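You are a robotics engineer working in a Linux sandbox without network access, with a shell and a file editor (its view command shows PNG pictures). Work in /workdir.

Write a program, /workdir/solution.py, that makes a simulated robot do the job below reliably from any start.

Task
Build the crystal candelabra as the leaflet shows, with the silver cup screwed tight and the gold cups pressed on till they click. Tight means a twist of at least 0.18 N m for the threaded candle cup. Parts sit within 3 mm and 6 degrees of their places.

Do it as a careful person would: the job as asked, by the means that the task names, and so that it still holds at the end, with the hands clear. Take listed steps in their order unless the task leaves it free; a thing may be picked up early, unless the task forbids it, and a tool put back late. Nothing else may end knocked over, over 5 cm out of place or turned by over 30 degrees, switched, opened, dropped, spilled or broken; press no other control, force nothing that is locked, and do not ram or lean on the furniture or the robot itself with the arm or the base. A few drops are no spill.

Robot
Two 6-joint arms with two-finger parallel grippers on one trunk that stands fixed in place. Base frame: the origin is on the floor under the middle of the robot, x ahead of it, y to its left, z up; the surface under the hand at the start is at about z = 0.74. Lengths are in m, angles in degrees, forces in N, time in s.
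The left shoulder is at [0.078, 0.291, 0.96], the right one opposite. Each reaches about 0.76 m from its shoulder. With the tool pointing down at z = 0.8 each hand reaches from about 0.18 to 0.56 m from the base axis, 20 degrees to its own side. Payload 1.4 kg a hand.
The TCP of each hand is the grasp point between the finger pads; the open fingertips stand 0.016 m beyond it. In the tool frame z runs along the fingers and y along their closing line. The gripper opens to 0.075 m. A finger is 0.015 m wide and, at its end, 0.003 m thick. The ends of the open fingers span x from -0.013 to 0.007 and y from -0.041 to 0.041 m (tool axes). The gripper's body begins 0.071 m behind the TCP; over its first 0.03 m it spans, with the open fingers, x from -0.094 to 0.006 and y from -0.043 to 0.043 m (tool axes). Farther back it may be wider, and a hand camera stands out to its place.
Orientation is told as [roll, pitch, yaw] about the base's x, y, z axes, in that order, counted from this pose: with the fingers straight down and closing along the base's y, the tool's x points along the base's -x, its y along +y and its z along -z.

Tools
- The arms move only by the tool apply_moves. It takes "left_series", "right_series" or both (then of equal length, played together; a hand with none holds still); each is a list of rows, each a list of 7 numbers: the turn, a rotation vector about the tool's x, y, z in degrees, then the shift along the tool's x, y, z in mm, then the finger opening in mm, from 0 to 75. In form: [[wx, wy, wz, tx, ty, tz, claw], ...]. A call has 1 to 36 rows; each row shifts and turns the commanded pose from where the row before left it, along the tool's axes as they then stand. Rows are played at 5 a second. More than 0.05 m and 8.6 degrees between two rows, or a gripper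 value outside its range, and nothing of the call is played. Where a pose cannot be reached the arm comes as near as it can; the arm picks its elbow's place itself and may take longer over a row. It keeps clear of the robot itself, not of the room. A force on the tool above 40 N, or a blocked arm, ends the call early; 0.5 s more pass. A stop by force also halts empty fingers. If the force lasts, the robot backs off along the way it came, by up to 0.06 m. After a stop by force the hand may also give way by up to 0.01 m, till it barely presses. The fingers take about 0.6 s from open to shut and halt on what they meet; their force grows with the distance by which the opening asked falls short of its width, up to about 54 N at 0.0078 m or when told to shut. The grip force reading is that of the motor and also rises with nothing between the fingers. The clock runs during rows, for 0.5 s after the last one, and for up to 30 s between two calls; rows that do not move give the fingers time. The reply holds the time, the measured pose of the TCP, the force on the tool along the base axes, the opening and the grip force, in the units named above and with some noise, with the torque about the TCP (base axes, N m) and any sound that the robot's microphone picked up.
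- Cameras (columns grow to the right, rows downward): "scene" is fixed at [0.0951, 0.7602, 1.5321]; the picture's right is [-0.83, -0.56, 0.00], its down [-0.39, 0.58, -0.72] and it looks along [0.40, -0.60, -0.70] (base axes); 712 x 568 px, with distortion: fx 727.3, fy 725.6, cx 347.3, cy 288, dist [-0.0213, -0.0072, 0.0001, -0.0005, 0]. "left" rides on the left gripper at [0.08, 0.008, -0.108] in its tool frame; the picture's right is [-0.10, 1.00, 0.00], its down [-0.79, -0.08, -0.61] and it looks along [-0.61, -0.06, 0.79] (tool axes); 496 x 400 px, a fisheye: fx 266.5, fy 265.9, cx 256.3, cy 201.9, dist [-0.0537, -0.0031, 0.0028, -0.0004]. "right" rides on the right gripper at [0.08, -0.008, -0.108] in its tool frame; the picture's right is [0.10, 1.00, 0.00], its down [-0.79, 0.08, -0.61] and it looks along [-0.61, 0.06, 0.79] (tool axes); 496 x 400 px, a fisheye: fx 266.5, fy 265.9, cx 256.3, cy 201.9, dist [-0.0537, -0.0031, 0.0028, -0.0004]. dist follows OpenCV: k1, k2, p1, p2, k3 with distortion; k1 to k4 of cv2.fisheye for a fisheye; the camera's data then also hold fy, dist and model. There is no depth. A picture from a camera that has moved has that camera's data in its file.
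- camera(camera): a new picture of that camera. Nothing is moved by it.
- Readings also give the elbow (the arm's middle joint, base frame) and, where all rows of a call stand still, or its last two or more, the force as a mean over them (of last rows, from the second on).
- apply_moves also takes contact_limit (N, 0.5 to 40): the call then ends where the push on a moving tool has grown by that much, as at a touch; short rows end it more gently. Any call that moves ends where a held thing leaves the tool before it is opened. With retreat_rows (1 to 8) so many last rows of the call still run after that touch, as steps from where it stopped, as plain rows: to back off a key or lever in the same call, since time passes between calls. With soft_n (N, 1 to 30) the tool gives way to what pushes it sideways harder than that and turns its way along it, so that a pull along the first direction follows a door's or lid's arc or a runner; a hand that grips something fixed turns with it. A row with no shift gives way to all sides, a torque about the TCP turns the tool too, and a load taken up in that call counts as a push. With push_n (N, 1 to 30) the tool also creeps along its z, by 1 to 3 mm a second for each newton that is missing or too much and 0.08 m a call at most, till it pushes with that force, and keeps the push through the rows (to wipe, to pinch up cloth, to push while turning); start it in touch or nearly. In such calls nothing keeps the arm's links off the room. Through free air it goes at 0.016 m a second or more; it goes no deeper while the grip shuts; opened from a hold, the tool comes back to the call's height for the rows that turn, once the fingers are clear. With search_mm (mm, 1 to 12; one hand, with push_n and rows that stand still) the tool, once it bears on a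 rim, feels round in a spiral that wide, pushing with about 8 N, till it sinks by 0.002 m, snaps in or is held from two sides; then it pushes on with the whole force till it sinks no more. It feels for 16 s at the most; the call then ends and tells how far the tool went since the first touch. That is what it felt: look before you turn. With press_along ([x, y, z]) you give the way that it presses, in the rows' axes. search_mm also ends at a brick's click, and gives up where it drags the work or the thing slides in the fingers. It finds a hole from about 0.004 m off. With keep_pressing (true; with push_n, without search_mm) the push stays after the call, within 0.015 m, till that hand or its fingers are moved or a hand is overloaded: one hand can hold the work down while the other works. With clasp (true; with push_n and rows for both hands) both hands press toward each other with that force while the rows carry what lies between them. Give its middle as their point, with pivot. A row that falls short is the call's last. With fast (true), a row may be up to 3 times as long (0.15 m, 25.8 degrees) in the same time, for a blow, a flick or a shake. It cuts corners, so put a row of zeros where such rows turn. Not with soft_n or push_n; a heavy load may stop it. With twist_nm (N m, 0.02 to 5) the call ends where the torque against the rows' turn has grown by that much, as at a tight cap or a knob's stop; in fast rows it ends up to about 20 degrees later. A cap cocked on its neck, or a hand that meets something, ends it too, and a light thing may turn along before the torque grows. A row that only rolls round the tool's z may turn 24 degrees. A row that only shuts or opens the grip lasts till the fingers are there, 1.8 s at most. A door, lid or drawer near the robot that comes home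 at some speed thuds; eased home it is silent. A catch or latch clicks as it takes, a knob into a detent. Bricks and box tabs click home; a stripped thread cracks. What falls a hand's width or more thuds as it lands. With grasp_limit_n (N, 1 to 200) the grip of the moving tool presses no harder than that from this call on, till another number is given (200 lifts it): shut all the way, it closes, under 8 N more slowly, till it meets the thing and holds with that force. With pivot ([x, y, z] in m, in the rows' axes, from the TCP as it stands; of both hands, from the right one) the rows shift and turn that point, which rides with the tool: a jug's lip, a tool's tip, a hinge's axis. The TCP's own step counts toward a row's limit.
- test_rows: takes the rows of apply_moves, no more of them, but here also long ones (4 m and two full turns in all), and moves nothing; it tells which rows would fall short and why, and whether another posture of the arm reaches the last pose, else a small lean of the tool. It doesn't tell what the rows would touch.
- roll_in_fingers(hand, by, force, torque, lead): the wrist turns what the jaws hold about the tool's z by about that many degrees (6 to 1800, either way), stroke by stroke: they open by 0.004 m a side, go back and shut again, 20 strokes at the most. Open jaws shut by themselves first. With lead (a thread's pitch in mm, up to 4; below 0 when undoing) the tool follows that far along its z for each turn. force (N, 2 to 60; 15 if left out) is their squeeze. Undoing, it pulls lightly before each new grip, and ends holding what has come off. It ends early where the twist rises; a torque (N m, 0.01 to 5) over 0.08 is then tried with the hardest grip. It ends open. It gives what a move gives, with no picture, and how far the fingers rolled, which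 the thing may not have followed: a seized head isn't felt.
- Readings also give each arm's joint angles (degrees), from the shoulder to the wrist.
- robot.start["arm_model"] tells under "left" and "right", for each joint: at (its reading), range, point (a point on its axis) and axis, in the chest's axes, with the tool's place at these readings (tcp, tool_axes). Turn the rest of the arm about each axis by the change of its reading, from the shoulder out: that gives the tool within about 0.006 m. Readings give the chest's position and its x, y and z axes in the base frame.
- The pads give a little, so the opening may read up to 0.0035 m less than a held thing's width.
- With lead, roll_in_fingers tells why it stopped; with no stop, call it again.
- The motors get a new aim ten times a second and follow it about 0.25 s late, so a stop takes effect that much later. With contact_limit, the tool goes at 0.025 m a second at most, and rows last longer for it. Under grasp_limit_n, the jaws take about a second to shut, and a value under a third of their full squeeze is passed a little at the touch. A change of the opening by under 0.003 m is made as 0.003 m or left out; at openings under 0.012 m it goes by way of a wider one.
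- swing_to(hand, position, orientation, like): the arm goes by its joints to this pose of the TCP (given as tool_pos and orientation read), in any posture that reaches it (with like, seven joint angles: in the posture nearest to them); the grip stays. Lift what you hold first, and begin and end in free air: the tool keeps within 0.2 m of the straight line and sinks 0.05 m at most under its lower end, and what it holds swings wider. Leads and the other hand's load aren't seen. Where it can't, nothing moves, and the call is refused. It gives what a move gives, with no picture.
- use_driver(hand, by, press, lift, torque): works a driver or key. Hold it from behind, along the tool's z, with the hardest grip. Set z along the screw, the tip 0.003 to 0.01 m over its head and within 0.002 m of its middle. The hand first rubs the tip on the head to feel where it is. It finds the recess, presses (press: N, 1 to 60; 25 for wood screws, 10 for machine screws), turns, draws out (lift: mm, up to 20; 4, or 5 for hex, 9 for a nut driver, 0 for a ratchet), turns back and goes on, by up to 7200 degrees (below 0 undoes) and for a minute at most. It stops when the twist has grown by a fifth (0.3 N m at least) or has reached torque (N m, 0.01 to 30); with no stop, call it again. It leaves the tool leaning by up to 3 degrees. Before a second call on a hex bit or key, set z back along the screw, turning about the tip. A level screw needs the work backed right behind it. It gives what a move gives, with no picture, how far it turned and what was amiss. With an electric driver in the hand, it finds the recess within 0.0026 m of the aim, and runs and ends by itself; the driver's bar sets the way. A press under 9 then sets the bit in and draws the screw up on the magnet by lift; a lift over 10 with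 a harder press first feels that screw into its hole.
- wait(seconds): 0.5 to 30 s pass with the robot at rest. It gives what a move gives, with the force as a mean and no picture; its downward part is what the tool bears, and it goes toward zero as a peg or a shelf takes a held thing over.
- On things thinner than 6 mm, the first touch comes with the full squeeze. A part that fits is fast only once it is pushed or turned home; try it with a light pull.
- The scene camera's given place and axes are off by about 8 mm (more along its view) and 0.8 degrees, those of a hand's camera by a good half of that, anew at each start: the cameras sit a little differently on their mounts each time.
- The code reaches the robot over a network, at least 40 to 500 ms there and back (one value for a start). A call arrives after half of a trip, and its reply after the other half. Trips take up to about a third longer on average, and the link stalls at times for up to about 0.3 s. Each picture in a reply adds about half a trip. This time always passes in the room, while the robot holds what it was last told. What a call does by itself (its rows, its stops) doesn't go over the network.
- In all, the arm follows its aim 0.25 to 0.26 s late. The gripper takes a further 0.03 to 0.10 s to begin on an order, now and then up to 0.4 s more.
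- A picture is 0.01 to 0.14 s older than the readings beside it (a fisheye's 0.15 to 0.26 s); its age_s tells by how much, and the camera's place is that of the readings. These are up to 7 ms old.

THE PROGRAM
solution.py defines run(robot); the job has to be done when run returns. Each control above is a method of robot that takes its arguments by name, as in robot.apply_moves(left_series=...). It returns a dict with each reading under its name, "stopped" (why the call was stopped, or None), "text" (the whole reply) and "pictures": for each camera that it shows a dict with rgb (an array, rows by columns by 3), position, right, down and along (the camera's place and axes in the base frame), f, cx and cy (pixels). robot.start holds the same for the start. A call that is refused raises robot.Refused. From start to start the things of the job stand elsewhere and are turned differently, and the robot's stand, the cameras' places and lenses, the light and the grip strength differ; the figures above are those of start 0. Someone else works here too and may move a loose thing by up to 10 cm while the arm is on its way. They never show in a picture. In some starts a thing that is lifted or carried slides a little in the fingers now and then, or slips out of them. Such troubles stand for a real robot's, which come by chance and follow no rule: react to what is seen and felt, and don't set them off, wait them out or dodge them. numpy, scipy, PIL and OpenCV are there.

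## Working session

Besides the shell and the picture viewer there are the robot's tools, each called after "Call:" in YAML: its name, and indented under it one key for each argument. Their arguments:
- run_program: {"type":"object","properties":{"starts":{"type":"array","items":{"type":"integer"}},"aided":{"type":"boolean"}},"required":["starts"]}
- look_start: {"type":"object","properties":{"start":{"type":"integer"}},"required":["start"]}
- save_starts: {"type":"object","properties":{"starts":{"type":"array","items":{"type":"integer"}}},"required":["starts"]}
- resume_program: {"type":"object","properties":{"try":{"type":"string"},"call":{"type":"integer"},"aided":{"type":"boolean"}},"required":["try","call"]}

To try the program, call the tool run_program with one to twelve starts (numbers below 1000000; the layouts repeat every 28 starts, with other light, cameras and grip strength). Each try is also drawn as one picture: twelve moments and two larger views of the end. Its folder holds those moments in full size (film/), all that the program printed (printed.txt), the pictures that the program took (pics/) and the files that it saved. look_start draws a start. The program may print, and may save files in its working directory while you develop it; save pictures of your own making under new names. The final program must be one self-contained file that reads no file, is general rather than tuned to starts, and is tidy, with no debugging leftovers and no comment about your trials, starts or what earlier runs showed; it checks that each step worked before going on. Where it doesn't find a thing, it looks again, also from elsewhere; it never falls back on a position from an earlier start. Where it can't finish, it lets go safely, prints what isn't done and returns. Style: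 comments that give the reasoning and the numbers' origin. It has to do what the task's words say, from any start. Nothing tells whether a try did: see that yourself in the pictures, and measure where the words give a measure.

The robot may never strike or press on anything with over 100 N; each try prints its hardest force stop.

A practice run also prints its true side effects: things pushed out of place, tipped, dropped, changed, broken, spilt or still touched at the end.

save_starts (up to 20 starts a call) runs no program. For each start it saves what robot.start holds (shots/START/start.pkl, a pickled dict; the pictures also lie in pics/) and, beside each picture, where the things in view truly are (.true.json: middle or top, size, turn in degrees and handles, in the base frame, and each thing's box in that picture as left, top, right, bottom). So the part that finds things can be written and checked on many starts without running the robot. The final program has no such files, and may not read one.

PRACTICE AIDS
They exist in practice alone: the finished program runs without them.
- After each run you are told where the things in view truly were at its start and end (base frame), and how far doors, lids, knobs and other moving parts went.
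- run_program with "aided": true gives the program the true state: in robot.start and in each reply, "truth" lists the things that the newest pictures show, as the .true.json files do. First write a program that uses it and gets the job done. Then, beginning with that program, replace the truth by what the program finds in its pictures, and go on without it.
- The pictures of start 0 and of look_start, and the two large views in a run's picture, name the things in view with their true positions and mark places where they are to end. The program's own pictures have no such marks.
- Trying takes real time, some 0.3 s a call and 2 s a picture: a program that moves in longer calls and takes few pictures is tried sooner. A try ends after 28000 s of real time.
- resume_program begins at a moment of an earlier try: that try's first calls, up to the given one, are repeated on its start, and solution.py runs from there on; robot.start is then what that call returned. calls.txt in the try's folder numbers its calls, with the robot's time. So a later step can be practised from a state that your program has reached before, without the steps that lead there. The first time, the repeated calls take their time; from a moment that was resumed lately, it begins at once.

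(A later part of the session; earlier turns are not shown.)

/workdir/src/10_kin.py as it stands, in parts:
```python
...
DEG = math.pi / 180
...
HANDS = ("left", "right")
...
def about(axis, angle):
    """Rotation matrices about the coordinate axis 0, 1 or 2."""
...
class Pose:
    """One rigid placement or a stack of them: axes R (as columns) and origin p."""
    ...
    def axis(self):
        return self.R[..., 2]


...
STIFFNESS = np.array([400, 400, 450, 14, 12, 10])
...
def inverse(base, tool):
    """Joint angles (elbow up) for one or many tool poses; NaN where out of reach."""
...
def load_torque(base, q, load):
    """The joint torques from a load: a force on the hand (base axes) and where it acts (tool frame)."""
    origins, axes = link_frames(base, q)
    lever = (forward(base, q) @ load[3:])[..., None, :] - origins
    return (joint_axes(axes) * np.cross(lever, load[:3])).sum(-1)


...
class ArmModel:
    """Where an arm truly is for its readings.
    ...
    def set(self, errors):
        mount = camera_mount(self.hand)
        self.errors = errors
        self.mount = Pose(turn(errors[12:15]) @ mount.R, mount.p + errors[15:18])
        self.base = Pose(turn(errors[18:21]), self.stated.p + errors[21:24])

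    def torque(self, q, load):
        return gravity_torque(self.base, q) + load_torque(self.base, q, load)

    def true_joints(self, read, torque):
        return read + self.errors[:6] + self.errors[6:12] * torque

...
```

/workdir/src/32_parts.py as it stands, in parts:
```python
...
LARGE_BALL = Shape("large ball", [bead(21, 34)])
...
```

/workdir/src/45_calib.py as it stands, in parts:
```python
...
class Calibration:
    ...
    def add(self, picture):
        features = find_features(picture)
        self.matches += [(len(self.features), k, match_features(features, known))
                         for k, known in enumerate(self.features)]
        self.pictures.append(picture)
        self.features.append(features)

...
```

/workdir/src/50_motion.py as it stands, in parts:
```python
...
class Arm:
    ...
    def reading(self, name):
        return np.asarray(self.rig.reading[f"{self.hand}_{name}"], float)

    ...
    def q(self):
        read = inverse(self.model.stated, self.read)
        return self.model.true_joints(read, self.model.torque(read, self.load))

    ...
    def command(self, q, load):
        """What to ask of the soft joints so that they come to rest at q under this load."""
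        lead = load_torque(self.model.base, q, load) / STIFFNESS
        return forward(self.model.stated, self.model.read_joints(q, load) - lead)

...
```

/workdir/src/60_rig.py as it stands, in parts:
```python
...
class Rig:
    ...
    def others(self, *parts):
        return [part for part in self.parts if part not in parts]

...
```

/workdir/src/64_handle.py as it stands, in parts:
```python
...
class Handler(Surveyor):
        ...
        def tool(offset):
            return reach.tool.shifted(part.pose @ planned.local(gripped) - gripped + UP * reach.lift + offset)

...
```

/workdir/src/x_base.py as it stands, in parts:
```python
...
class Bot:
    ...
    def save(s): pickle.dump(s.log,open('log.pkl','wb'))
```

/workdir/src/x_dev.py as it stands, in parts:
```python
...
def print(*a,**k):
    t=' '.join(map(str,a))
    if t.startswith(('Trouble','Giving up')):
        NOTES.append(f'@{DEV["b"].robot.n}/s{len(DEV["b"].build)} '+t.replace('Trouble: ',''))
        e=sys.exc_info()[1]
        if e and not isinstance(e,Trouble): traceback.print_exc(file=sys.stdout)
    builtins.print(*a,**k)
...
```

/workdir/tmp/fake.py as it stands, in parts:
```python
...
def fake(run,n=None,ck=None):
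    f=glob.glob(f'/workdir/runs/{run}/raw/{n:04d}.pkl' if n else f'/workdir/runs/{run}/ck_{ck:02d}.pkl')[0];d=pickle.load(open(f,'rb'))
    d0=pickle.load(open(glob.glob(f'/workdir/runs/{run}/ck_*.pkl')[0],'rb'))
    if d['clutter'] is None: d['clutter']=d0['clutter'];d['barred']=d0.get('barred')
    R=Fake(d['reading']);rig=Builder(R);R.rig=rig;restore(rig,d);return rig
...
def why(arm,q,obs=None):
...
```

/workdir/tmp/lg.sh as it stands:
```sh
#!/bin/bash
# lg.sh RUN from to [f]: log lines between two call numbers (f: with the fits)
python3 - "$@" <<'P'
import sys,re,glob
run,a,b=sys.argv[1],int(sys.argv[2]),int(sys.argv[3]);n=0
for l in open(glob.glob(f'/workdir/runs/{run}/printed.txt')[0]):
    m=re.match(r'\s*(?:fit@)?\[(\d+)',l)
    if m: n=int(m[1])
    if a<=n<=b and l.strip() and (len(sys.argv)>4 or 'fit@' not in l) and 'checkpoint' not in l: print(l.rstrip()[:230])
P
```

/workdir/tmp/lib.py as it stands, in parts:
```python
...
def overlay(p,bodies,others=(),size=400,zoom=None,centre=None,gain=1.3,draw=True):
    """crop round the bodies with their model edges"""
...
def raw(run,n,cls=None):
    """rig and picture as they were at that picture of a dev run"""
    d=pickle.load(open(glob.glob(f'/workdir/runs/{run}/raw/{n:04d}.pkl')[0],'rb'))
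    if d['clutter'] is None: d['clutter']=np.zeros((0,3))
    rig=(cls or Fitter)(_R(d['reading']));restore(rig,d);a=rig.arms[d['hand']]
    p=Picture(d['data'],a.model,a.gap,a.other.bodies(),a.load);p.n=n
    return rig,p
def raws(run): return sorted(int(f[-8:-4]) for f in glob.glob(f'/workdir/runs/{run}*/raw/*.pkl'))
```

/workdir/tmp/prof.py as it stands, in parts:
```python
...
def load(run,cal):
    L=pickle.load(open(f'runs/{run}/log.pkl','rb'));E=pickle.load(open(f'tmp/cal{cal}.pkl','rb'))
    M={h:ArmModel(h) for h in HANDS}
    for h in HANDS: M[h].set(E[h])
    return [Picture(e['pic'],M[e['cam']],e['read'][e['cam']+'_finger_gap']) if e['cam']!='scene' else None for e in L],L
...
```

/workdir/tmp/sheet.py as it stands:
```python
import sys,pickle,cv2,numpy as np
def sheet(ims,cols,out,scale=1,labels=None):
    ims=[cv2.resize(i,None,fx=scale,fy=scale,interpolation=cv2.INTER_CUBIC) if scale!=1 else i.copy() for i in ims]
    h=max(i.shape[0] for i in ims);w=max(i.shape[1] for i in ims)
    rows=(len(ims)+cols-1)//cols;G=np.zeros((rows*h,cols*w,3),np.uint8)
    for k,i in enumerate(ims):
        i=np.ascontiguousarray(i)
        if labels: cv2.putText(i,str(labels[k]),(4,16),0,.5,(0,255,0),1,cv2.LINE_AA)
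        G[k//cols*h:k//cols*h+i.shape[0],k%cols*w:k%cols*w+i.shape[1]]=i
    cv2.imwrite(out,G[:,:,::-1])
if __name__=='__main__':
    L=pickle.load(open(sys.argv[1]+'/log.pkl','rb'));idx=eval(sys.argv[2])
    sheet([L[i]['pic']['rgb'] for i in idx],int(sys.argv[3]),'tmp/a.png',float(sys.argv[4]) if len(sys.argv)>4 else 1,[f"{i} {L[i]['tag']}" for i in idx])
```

```bash
cd /workdir/tmp; export OMP_NUM_THREADS=1 OPENBLAS_NUM_THREADS=1; cat > h8.py <<'E'
from lib import *
rows=[];names=[]
for f in sorted(glob.glob('/workdir/runs/0[34][189]_start*/raw/*.pkl')):
    d=pickle.load(open(f,'rb'));r=d['reading']
    if d['n']<80: continue
    for h in HANDS:
        roll,pitch,yaw=np.array(r[h+'_orientation'])*DEG
        T=Pose(about(2, yaw) @ about(1, pitch) @ about(0, roll) @ np.diag([-1.0, 1, -1]), r[h+'_tool_pos'])
        m=ArmModel(h);m.set(d['arms'][h]['err']);q=inverse(m.stated,T);load=d['arms'][h]['load']
        t=m.true_joints(q,m.torque(q,load));lag=inverse(m.stated,Pose(*d['arms'][h]['aim']))-q+load_torque(m.base,t,load)/STIFFNESS
        rows.append(np.r_[q,t,lag]/DEG);names.append(f[14:]+h[0])
A=np.array(rows);np.save('h8.npy',A)
for j in range(6): print(j,'read',A[:,j].min().round(1),A[:,j].max().round(1),'true',A[:,6+j].min().round(1),A[:,6+j].max().round(1))
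seen=set()
for k in np.argsort(-A[:,9])[:160]:
    key=(names[k][:11],round(A[k,9],0))
    if key not in seen: seen.add(key);print(names[k],'read %.1f true %.1f lag %.1f'%tuple(A[k,[3,9,15]]),A[k,10:12])
print('big lags');seen=set()
for k in np.nonzero(np.abs(A[:,12:]).max(1)>2)[0]:
    key=(names[k][:11],*np.round(A[k,6:12]))
    if key not in seen: seen.add(key);print(names[k],A[k,6:12].round(0),A[k,12:].round(1))
E
python3 h8.py | head -70
```

```text
0 read -81.0 75.9 true -80.9 75.9
1 read -49.3 79.1 true -49.5 80.4
2 read -72.5 81.6 true -72.8 81.0
3 read -79.5 87.1 true -77.7 88.8
4 read -77.7 78.4 true -76.0 77.5
5 read -112.3 113.9 true -114.7 115.0
038_start1/raw/0659.pklr read 86.7 true 88.8 lag -0.2 [18.16 34.9 ]
039_start8/raw/0104.pklr read 86.5 true 88.7 lag 0.2 [ 7.8  31.87]
039_start5/raw/0103.pklr read 87.1 true 88.7 lag -0.3 [ -8.39 -30.38]
039_start9/raw/0497.pklr read 86.5 true 88.6 lag 0.4 [-64.29 -51.32]
039_start5/raw/0503.pklr read 86.9 true 88.5 lag -0.0 [-1.91 -3.95]
041_start12/raw/0368.pkll read 82.1 true 87.2 lag -1.7 [-39.5  -81.38]
038_start1/raw/0081.pkll read 86.3 true 87.0 lag -0.0 [ 3.16 19.46]
041_start12/raw/0350.pkll read 80.9 true 86.1 lag 6.2 [-33.49 -74.13]
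038_start1/raw/0523.pklr read 83.8 true 86.0 lag -0.2 [-21.23 -45.75]
038_start3/raw/0520.pkll read 85.6 true 85.5 lag 0.2 [-33.8   -3.05]
041_start11/raw/0546.pkll read 81.7 true 85.4 lag 0.0 [-44.66 -42.59]
041_start15/raw/0120.pklr read 86.6 true 85.3 lag -0.4 [-0.73 -2.92]
038_start2/raw/0658.pklr read 83.6 true 85.1 lag 0.2 [30.9  95.92]
038_start1/raw/0528.pklr read 82.5 true 84.6 lag -0.2 [-22.08 -46.26]
039_start9/raw/0301.pkll read 86.0 true 84.6 lag 0.4 [-22.93 -47.98]
039_start7/raw/0650.pklr read 84.7 true 84.5 lag 0.0 [ 0.99 -0.23]
041_start13/raw/0353.pkll read 85.5 true 84.5 lag -0.2 [-17.68 -35.01]
038_start1/raw/0602.pklr read 82.2 true 84.4 lag 0.1 [39.26 58.57]
039_start8/raw/0377.pkll read 81.3 true 84.4 lag -0.2 [ 7.37 22.63]
041_start15/raw/0377.pkll read 82.8 true 84.2 lag 0.1 [ -43.7  -114.71]
039_start5/raw/0589.pklr read 82.7 true 84.2 lag 1.2 [74.63 30.61]
041_start12/raw/0345.pkll read 78.9 true 84.0 lag -0.2 [-34.93 -73.4 ]
041_start16/raw/0944.pklr read 77.8 true 84.0 lag 0.2 [ 0.94 10.06]
041_start12/raw/0472.pkll read 78.2 true 83.4 lag 0.2 [-35.22 -74.35]
039_start8/raw/0385.pkll read 80.1 true 83.2 lag 0.0 [ 7.83 22.37]
039_start10/raw/0631.pkll read 78.3 true 83.0 lag -0.0 [  -1.   -107.22]
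041_start13/raw/0383.pkll read 83.8 true 82.8 lag 0.2 [-1.55 -4.24]
038_start1/raw/0380.pkll read 82.1 true 82.8 lag -0.0 [ 0.2  -1.19]
041_start12/raw/0565.pkll read 77.2 true 82.3 lag -0.0 [30.16 58.06]
039_start9/raw/0487.pklr read 80.0 true 82.2 lag 0.3 [-65.21 -57.73]
038_start1/raw/0659.pkll read 81.4 true 82.1 lag -4.0 [-44.    50.01]
039_start6/raw/0194.pkll read 77.7 true 81.9 lag -0.4 [ -4.05 -31.79]
041_start15/raw/0144.pkll read 80.3 true 81.8 lag 0.4 [-0.69 -0.05]
041_start14/raw/0311.pkll read 79.1 true 81.6 lag 1.1 [20.3  55.76]
041_start14/raw/0305.pkll read 79.0 true 81.4 lag 1.0 [19.84 55.28]
041_start15/raw/0331.pkll read 79.7 true 81.4 lag 0.6 [-4.56 48.45]
038_start2/raw/0081.pklr read 79.6 true 81.2 lag 0.8 [1.09 1.61]
038_start1/raw/0562.pklr read 79.0 true 81.2 lag 0.2 [1.42 5.69]
039_start7/raw/0428.pkll read 79.1 true 81.1 lag 0.0 [46.18 52.18]
039_start9/raw/0491.pklr read 78.7 true 80.9 lag 0.3 [-65.17 -56.93]
038_start1/raw/0585.pklr read 78.2 true 80.4 lag 0.0 [ 4.9  16.83]
038_start2/raw/0536.pkll read 81.6 true 80.3 lag -0.4 [  -0.9  -103.14]
041_start11/raw/0614.pkll read 76.5 true 80.3 lag 0.0 [25.02 45.1 ]
039_start5/raw/0081.pkll read 78.8 true 80.3 lag 0.4 [-1.3 29.9]
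039_start6/raw/0322.pkll read 76.2 true 80.2 lag -0.2 [  8.37 -88.81]
039_start10/raw/0471.pkll read 75.4 true 80.0 lag 0.0 [32.09 64.61]
041_start12/raw/0484.pkll read 74.8 true 79.9 lag 0.2 [-37.01 -69.08]
039_start8/raw/0272.pkll read 76.4 true 79.6 lag -0.7 [-37.18 -72.67]
039_start7/raw/0452.pkll read 77.4 true 79.5 lag 0.0 [28.7  57.14]
039_start8/raw/0546.pkll read 76.1 true 79.4 lag 0.7 [ -0.48 -97.52]
039_start6/raw/0198.pkll read 75.2 true 79.3 lag -0.6 [ -4.29 -31.91]
039_start5/raw/0569.pklr read 77.9 true 79.3 lag 0.9 [-5.78 -9.97]
041_start16/raw/0688.pkll read 78.4 true 79.3 lag -0.0 [ -0.21 -99.01]
039_start9/raw/0501.pklr read 76.9 true 79.3 lag -0.2 [   0.83 -100.55]
041_start12/raw/0520.pkll read 74.3 true 79.2 lag 0.4 [-39.39 -80.67]
038_start2/raw/0251.pkll read 80.3 true 78.9 lag -0.6 [-20.29 -55.78]
041_start11/raw/0098.pklr read 78.6 true 78.7 lag -0.7 [ -0.34 -60.14]
038_start1/raw/0590.pklr read 76.5 true 78.7 lag -0.0 [ 5.42 16.5 ]
039_start10/raw/0481.pkll read 74.0 true 78.6 lag 0.4 [31.52 65.22]
041_start12/raw/0578.pkll read 73.4 true 78.4 lag -0.1 [31.45 56.49]
041_start13/raw/0095.pklr read 78.4 true 78.4 lag -0.4 [-23.39 -64.35]
039_start9/raw/0361.pklr read 76.2 true 78.4 lag 0.2 [ 23.26 110.58]
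041_start16/raw/0430.pklr read 72.4 true 78.4 lag 0.2 [-4.19 85.53]
038_start1/raw/0567.pklr read 76.3 true 78.4 lag 0.4 [1.57 4.8 ]Exception ignored on flushing sys.stdout:
BrokenPipeError: [Errno 32] Broken pipe
```

```bash
cd /workdir/tmp; export OMP_NUM_THREADS=1 OPENBLAS_NUM_THREADS=1; python3 h8.py | sed -n '/big lags/,$p' | head -50; ./lg.sh 041_start11 300 350 | cut -c1-200;  ./lg.sh 041_start11 545 575 | cut -c1-200
```

```text
big lags
038_start1/raw/0656.pkll [-22.  25. -13.  82. -44.  50.] [-0.2 -2.   3.  -3.8 -0.6 -4. ]
038_start2/raw/0321.pklr [ 41.  70. -37.  -1.  73. -41.] [-0.   0.3 -0.9  2.  -0.2 -1.2]
038_start2/raw/0599.pkll [-50.   9.   8.  64. -30.  60.] [-0.7 -0.5  0.5 -2.1 -0.2 -3.4]
038_start2/raw/0612.pkll [  1.  12.  41.  21. -34. -33.] [ 0.1 -1.3  2.3 -1.8 -0.3 -1.8]
038_start3/raw/0179.pkll [  8.  50. -26.  37.  -4.   6.] [-0.2  1.  -2.   0.7  0.5 -0.1]
038_start3/raw/0267.pkll [ -1.  73. -56.  58.   9. -30.] [ 0.1  1.1 -2.5  1.2 -0.1 -0. ]
038_start3/raw/0298.pkll [ 13.  72. -58.  57.   4.  -7.] [-0.  -0.7  2.1 -1.1  0.4  0.4]
038_start3/raw/0578.pkll [-11.  37. -26.  74. -19.   2.] [ 0.5 -1.2  2.3 -1.5  0.4 -2.1]
038_start3/raw/0578.pklr [36. 35. -9.  9. 59. 32.] [ 0.2 -0.1  2.1 -2.   0.1  0.3]
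038_start4/raw/0219.pkll [ 19.  72. -67.  56. -21.  33.] [-0.   1.3 -2.1  1.7 -0.2  0.2]
038_start4/raw/0221.pkll [ 19.  76. -61.  48. -21.  33.] [ 0.  -0.9  2.1 -1.6 -0.  -0.1]
038_start4/raw/0349.pkll [-24.  79. -67.  70.   4.  65.] [ 0.   2.  -4.3  2.3 -0.1  0.1]
038_start4/raw/0659.pkll [ 20.  16.  28.  48. -23.  -8.] [ 0.4 -1.3  2.  -1.1 -0.1 -1. ]
038_start4/raw/0731.pklr [ 64.  47. -49.  48.  -1.   3.] [-0.1  1.3 -2.3  1.6 -0.   0.3]
039_start10/raw/0251.pklr [ 44. -16.  61. -15.  -2.   6.] [ 0.2  0.1  0.3 -2.2 -0.3 -0.5]
039_start10/raw/0300.pklr [ 39.  -5.  79. -66.  11.   3.] [ 0.   1.2  0.3 -2.  -0.   0.3]
039_start10/raw/0565.pkll [-67.  65. -59.  62. -10.  20.] [-0.2  1.6 -2.5  1.3  0.5  0.2]
039_start10/raw/0668.pkll [-44.  32. -24.  65.  -4.   5.] [ 0.1 -0.2  0.8 -0.6  0.2 -2.5]
039_start10/raw/0672.pkll [18. -8. 10. 65. -4.  9.] [ 0.7 -2.5  2.2  0.1  0.6 -1.2]
039_start10/raw/0684.pkll [-16. -14.  43.  26.  -9. -13.] [-1.2 -2.1  1.7 -0.1  1.3 -2. ]
039_start5/raw/0566.pklr [14. 25. -6. 56. 24. -1.] [ 0.4  1.7 -2.4  1.3  0.6 -1.1]
039_start5/raw/0581.pklr [-20.  39.   2.  63.  76.  49.] [ 0.1  1.3 -2.4  2.5  0.2 -1.7]
039_start6/raw/0125.pkll [-33.  52. -30.  39.   0.  -3.] [ 0.1  1.3 -2.5  1.4  0.2  0.1]
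039_start6/raw/0382.pkll [-72.  69. -64.  55.  -0.  -2.] [-0.1  2.  -3.9  2.6  0.1 -0. ]
039_start6/raw/0392.pkll [-72.  78. -66.  48.  -0.  -2.] [ 0.1 -2.2  4.5 -2.1  0.1  0. ]
039_start6/raw/0542.pkll [-29.   3.  14.  47. -12.  27.] [-0.4 -0.9  1.4 -1.3  0.7 -2.3]
039_start6/raw/0545.pkll [-29.   2.  15.  47. -12.  27.] [-0.4 -0.8  1.3 -1.2  0.8 -2.3]
039_start7/raw/0259.pkll [ 12.  73. -48.  27. -40.  37.] [-0.1  0.9 -2.   0.9 -0.1  0.4]
039_start7/raw/0647.pkll [-18.   6.  11.  63. -32.  69.] [-0.7 -0.8  0.9 -2.1  0.4 -3. ]
039_start8/raw/0348.pkll [16. -8. 10. 67. -2.  6.] [ 1.  -0.6  1.6 -2.4 -0.9  0.4]
039_start8/raw/0636.pkll [-57.  68. -46.  74.   2.  30.] [ 0.2  0.8 -2.   1.1  0.  -0.4]
041_start11/raw/0101.pklr [  29.   52.  -54.   50.    2. -110.] [ 0.1 -1.2  2.4 -1.5 -0.1 -0.3]
041_start11/raw/0300.pkll [-25. -38.  76. -14. -23.  13.] [ 0.2  0.2 -0.1 -2.5  0.3  0.7]
041_start11/raw/0339.pkll [-34. -35.  72. -10. -10.  18.] [ 0.4 -2.1 -0.2  0.9 -0.8  0.4]
041_start11/raw/0357.pkll [ 35.  42.  -5.  41.  -2. -55.] [-0.8  0.6 -0.9  0.2 -2.3 -1.4]
041_start11/raw/0503.pklr [ 61.  44. -31.  45.  -1.   1.] [-0.  -1.3  2.3 -0.6 -0.2 -0.2]
041_start11/raw/0567.pkll [ 12.  73. -61.  67.  17. -86.] [-0.  -1.5  3.8 -2.2 -0.3  0.3]
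041_start12/raw/0349.pkll [-27.  55. -43.  86. -33. -74.] [-0.1  0.3 -0.1  6.2  0.3 -0.6]
041_start12/raw/0372.pkll [-25.  48. -26.  86. -39. -82.] [ 0.   0.4 -0.6 -6.3  0.4  0.3]
041_start12/raw/0381.pkll [-23.  50. -24.  78. -37. -80.] [ 0.2  1.6 -2.4 -4.8  0.1  1. ]
041_start12/raw/0386.pkll [-19.  50. -10.  64. -38. -32.] [-0.2  2.  -3.1 -3.5 -1.   0.4]
041_start12/raw/0428.pkll [17. -6.  3. 74.  0.  8.] [ 0.9 -3.4  8.9 -9.4 -3.4 -0.6]
041_start12/raw/0438.pkll [17. -7.  5. 72.  0.  8.] [ 0.8 -2.3  6.2 -7.2 -3.  -0.5]
041_start12/raw/0441.pkll [17. -8.  5. 72.  0.  8.] [ 0.8 -2.2  6.2 -7.2 -3.  -0.5]
041_start12/raw/0448.pkll [  2.  35.  -9.  62.  10. -95.] [-0.4  1.  -0.3 -2.7 -0.8 -0.8]
041_start12/raw/0451.pkll [  6.  38.   1.  53. -21. -15.] [-0.3  0.8 -0.4 -2.2 -1.2 -0.2]
041_start12/raw/0457.pkll [ -2.  -6.  61. -10.  -4.   4.] [-0.3  1.2  0.1 -2.8  0.4 -1.1]
041_start12/raw/0523.pkll [ 10.  71. -63.  68.   5. -81.] [-0.  -1.1 -2.1 -1.4  0.5  0.1]
041_start12/raw/0625.pkll [  2.  71. -59.  41.  34. -53.] [ 0.   3.  -6.9  4.   0.7 -0.8]
[305] lined [1.49 1.87 5.36] tilt 1.1
[306] lower 8.4 short 8.0 lag [ -1.84   3.28 -11.87] z 174.6
[307] line_up left [ 1.41 -2.06  0.  ]
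[318] lined [ 2.66 -3.64  5.81] tilt 0.5
[319] lower 8.8 short 6.4 lag [ -6.04   1.6  -12.35] z 172.8
[320] line_up left [ 0.99  0.68 -0.  ]
[331] lined [ 2.81 -0.01  2.7 ] tilt 0.4
[332] lower 5.7 short 5.0 lag [-2.45  3.17 -6.32] z 170.9
[333] line_up left [-0.99 -0.68  0.  ]
[341] lined [-0.87 -0.63  5.64] tilt 0.6
[342] lower 8.6 short 4.5 lag [-0.49  1.98  2.61] z 173.0
Trouble: the large ball does not go onto its place.
[343] RECOVER 1
Trouble: the right camera has no view of the work.
[346] RECOVER 0
[346] SETDOWN large ball
[346] SETDOWN large ball
[548] line_up right [-0. -0.  0.]
[555] lined [-0.36  0.75  9.54] tilt 0.4
[556] lower 12.5 short 0.2 lag [ 0.43  2.01 -1.62] z 115.5
[557] lower 5.2 short -0.4 lag [ 0.66  2.6  -1.29] z 110.0
[558] lower 27.7 short 0.0 lag [ 1.48  1.51 -1.28] z 82.3
[563] locate drop 0.43 [-0.11 -0.7  -0.05] 0.4
##### 8 drop
[563] TAKE drop at [0.64 0.41] left cost 2.3 pitch 102 z52 spot [ 3. 13.] lean 20 lift 0.0
Trouble: out of reach of the left arm.
[568] RECOVER 1
[568] TAKE drop at [0.65 0.41] left cost 1.2 pitch None z52 spot [ 1.3  10.24] lean 11 lift 2.5
```

```bash
cd /workdir/tmp; export OMP_NUM_THREADS=1 OPENBLAS_NUM_THREADS=1; ./lg.sh 041_start11 255 306 f | cut -c1-200 | awk '!/large ball s=.*r=\[[^;]*$/ || NR%4==0' | head -60; python3 - <<'E'
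from fake import *
for n in [n for n in raws('041_start11') if 262<n<345][::2]:
    rig=fake('041_start11',n);a=rig.arms['left']
    print(n,a.q.round(2)/DEG,'jl',(inverse(a.model.stated,a.aim)-inverse(a.model.stated,a.command(a.q,a.load)))/DEG,a.reading('contact_force'),why(a,a.q)[0][:2],np.arccos(-a.tool.axis[2])/DEG//1)
E
```

```text
   fit@[257] candle block s=0.50 n=262 d=[-1.33  0.08  0.  ] r=[ 0.    0.   -0.19]
   fit@[260] candle block s=0.46 n=248 d=[-0.58  0.8   0.  ] r=[ 0.    0.   -0.32]
   fit@[260] large ball s=0.25 n=186 d=[-1.59  0.6   0.  ] r=[0.   0.   2.27]
[263] closed True 39.8 lag [-0.65 -0.04 -2.1 ]
[268] line_up left [-0.  0. -0.]
   fit@[270, 271] foot s=0.52 n=1167 d=[-0.17 -0.09 -0.85] r=[0. 0. 0.]
   fit@[270, 271, 271] large ball s=0.23 n=478 d=[-0.18  0.87 -0.03] r=[0.13 0.08 0.03]
   fit@[274, 275] large ball s=0.25 n=373 d=[-0.35  0.76  0.34] r=[1.   0.98 0.02]; foot s=0.66 n=240 d=[ 0.02 -0.11 -0.12] r=[0. 0. 0.]
[279] lined [ 0.58 -1.04  3.67] tilt 0.6
[280] lower 6.7 short 4.9 lag [ -3.9    4.29 -11.32] z 171.4
[281] line_up left [-0.  0. -0.]
   fit@[283, 284] foot s=0.53 n=1289 d=[-0.07  0.15 -0.07] r=[0. 0. 0.]
   fit@[283, 284, 284] large ball s=0.24 n=572 d=[-0.09 -0.19  0.26] r=[ 0.5   1.   -0.05]
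[292] lined [1.3  0.13 4.2 ] tilt 0.6
[293] lower 7.2 short 5.2 lag [-2.64 -3.1  -1.31] z 171.9
[294] line_up left [-1.41  2.06 -0.  ]
   fit@[296, 297] foot s=0.55 n=1314 d=[-0.03 -0.01 -0.92] r=[0. 0. 0.]
   fit@[296, 297, 297] large ball s=0.23 n=512 d=[ 0.3  -0.03 -0.08] r=[-0.72  0.33  0.08]
   fit@[296, 297, 297] large ball s=0.31 n=454 d=[-0.82  0.29 -0.04] r=[ 0.02  0.25 -0.06]
[305] lined [1.49 1.87 5.36] tilt 1.1
[306] lower 8.4 short 8.0 lag [ -1.84   3.28 -11.87] z 174.6
266 [26.93 41.83  3.44 50.99  8.59 58.44] jl [-0.   -0.05  0.06 -0.16 -0.23 -0.01] [ 0.4  0.1 -1.8] [(28.1, 'cargo', 'table'), (33.4, 'finger', 'empty block')] 9.0
271 [-22.92 -34.38  67.04  -5.16 -25.21  12.03] jl [-1.13  0.85  0.15 -0.68  1.03 -0.74] [ 0.5 -0.4 -1.5] [(18.7, 'cargo', 'foot'), (28.4, 'finger', 'foot')] 66.0
275 [-26.36 -32.66  68.75  -6.88 -21.77  11.46] jl [-0.38  0.62  0.07 -0.75  0.78 -0.18] [-0.8  0.4  0.9] [(3.8, 'cargo', 'foot'), (12.0, 'finger', 'foot')] 63.0
284 [-25.78 -33.8   68.75  -5.16 -22.35  12.03] jl [ 0.36  0.11 -0.49 -1.57 -0.7   0.33] [ 0.1 -1.3 -1.9] [(5.2, 'cargo', 'foot'), (12.8, 'finger', 'foot')] 63.0
288 [-25.21 -32.66  68.75  -5.73 -22.35  13.75] jl [-0.07 -0.04 -0.51 -1.5  -0.02  0.22] [-0.8  0.2  0.1] [(7.7, 'cargo', 'foot'), (16.5, 'finger', 'foot')] 63.0
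297 [-25.78 -33.8   68.75  -4.58 -21.77  12.61] jl [ 0.18 -0.18 -0.58 -1.25 -0.16  0.4 ] [ 0.1 -0.2 -1.5] [(5.0, 'cargo', 'foot'), (12.8, 'finger', 'foot')] 62.0
301 [-24.64 -38.39  76.2  -14.32 -22.92  12.61] jl [ 0.19  0.17 -0.09 -2.55  0.31  0.68] [-0.4 -1.2  0.5] [(6.5, 'cargo', 'foot'), (14.1, 'wrist', 'trunk')] 68.0
310 [-24.64 -37.24  75.06 -12.61 -22.35  14.32] jl [ 0.1  -0.81 -0.16 -0.92 -0.89 -0.24] [0.5 1.4 1.6] [(5.0, 'cargo', 'foot'), (12.3, 'finger', 'foot')] 67.0
314 [-27.5  -37.82  79.07 -21.2  -18.91  14.32] jl [-0.15 -0.24 -0.36 -1.13 -1.1  -0.16] [0.  2.2 4.6] [(-1.3, 'wrist', 'trunk'), (6.6, 'cargo', 'foot')] 71.0
323 [-27.5  -38.96  77.35 -16.04 -18.33  14.9 ] jl [-0.32 -0.82 -0.5  -0.13  0.15  0.1 ] [-0.1  0.3  3.9] [(5.6, 'cargo', 'foot'), (7.5, 'wrist', 'trunk')] 69.0
327 [-30.94 -35.52  77.35 -20.63 -14.9   16.04] jl [-0.16 -0.83 -0.56  0.4   0.38  0.46] [1.8 2.4 4.2] [(5.1, 'wrist', 'trunk'), (7.7, 'cargo', 'foot')] 70.0
336 [-31.51 -36.67  75.63 -16.04 -13.75  17.19] jl [ 0.23 -1.3  -0.17  0.16 -0.26 -0.21] [ 0.2 -0.1  5.9] [(7.4, 'cargo', 'foot'), (14.0, 'wrist', 'trunk')] 68.0
340 [-34.38 -34.95  72.19 -10.31  -9.74  18.33] jl [ 0.38 -2.1  -0.18  0.85 -0.77  0.43] [0.5 2.5 5.7] [(5.2, 'cargo', 'foot'), (14.2, 'finger', 'foot')] 64.0
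```

```bash
cd /workdir/tmp; export OMP_NUM_THREADS=1 OPENBLAS_NUM_THREADS=1; ./lg.sh 041_start11 100 262 | grep -v 'lower\|line' | cut -c1-200 | head -40;  ./lg.sh 041_start11 346 385 | cut -c1-200 | head -20; python3 - <<'E'
from lib import *
ims=[]
for n in (260,266,270,271,274,275):
    rig,p=raw('041_start11',n);b=[x for x in rig.parts if x.shape is LARGE_BALL and not x.built][0]
    ims+=[overlay(p,[b],rig.others(b),size=260,draw=False),overlay(p,[b],rig.others(b),size=260)]
sheet(ims,6,'/workdir/tmp/a.png')
E
```

```text
[117] regain candle block [ 0.46 -0.21  0.76] [0. 0. 1.] 0.69
[117] regain empty block [0.49 0.37 0.77] [0. 0. 1.] 0.72
[117] regain foot [ 0.33 -0.01  0.82] [0. 0. 1.] 0.6
[117] regain cross arm [0.26 0.37 0.76] [0. 0. 1.] 0.57
[117] regain drip dish [ 0.33 -0.19  0.75] [0. 0. 1.] 0.57
[117] regain drip dish [ 0.26 -0.29  0.74] [0. 0. 1.] 0.55
[117] regain spacer ring [0.62 0.52 0.75] [0. 0. 1.] 0.53
[117] regain drip dish [0.21 0.05 0.74] [0. 0. 1.] 0.53
[117] regain small ball [0.44 0.16 0.76] [0. 0. 1.] 0.52
[117] regain large ball [0.37 0.13 0.76] [0. 0. 1.] 0.48
[117] regain large ball [0.58 0.41 0.76] [0. 0. 1.] 0.43
[117] regain drop [0.39 0.34 0.75] [-0.27 -0.96  0.1 ] 0.39
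[117] regain silver cup [0.54 0.03 0.76] [-0.77 -0.64  0.  ] 0.39
[117] regain gold cup [0.47 0.09 0.76] [0.99 0.16 0.  ] 0.41
[117] regain gold cup [ 0.56 -0.22  0.76] [-0.43  0.9   0.  ] 0.37
[117] regain drop [0.52 0.1  0.75] [0.07 0.99 0.1 ] 0.34
[117] regain drop [0.27 0.54 0.75] [-0.98  0.15  0.1 ] 0.34
[117] regain drop [0.64 0.41 0.75] [-0.14  0.98  0.1 ] 0.29
found cand0.78 cand0.61 cand0.65 cand0.60 empt0.71 foot0.60 cros0.57 drip0.59 drip0.55 spac0.53 drip0.52 smal0.52 larg0.48 larg0.41 drop0.39 silv0.41 gold0.41 gold0.37 drop0.34 drop0.34 drop0.30 lost 
##### 0 foot
[117] TAKE drip dish at [0.21 0.05] right cost 0.4 pitch -18 z8 spot [1.  9.5] lean 18 lift 0.0
[123] closed True 53.0 lag [ 0.54 -1.05  0.48]
[124] SETDOWN drip dish
[130] set down [ 0.37 -0.38  0.79]
[130] LOOKNEAR [ 0.36 -0.38  0.75] ['drip dish']
[139] regain drip dish [ 0.36 -0.38  0.75] [0. 0. 1.] 0.64
[139] still lost []
[139] TAKE large ball at [0.37 0.13] left cost 0.1 pitch 0 z17 spot [-2.  1.] lean 0 lift 0.0
[148] closed True 41.0 lag [-1.12 -0.36 -0.09]
[149] SETDOWN large ball
[154] set down [0.38 0.52 0.79]
[154] LOOKNEAR [0.38 0.52 0.76] ['large ball']
[164] regain large ball [0.38 0.52 0.76] [ 0.82 -0.51  0.26] 0.41
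[164] still lost []
[164] TAKE foot at [ 0.34 -0.01] right cost 0.0 pitch 36 z138 spot [-2.  1.] lean 36 lift 0.0
[174] closed True 7.3 lag [-0.13  1.18  0.37]
[177] SETDOWN foot
[183] set down [0.3  0.09 0.88]
##### 1 large ball
[185] TAKE large ball at [0.58 0.41] left cost 0.3 pitch 30 z17 spot [0. 6.] lean 30 lift 0.0
[346] RECOVER 0
[346] SETDOWN large ball
[346] SETDOWN large ball
[353] set down [0.35 0.49 0.77]
[353] set down [0.35 0.49 0.77]
[353] LOOKNEAR [0.38 0.52 0.76] ['large ball']
[363] regain large ball [0.4  0.53 0.76] [0. 0. 1.] 0.52
[363] still lost []
[363] TAKE large ball at [0.4  0.53] left cost 0.2 pitch 30 z17 spot [0. 6.] lean 30 lift 0.0
[372] closed True 39.8 lag [ 3.63 -1.8  -2.09]
[377] line_up left [-0.  0.  0.]
[385] lined [ 0.44 -0.21  4.7 ] tilt 0.3
```

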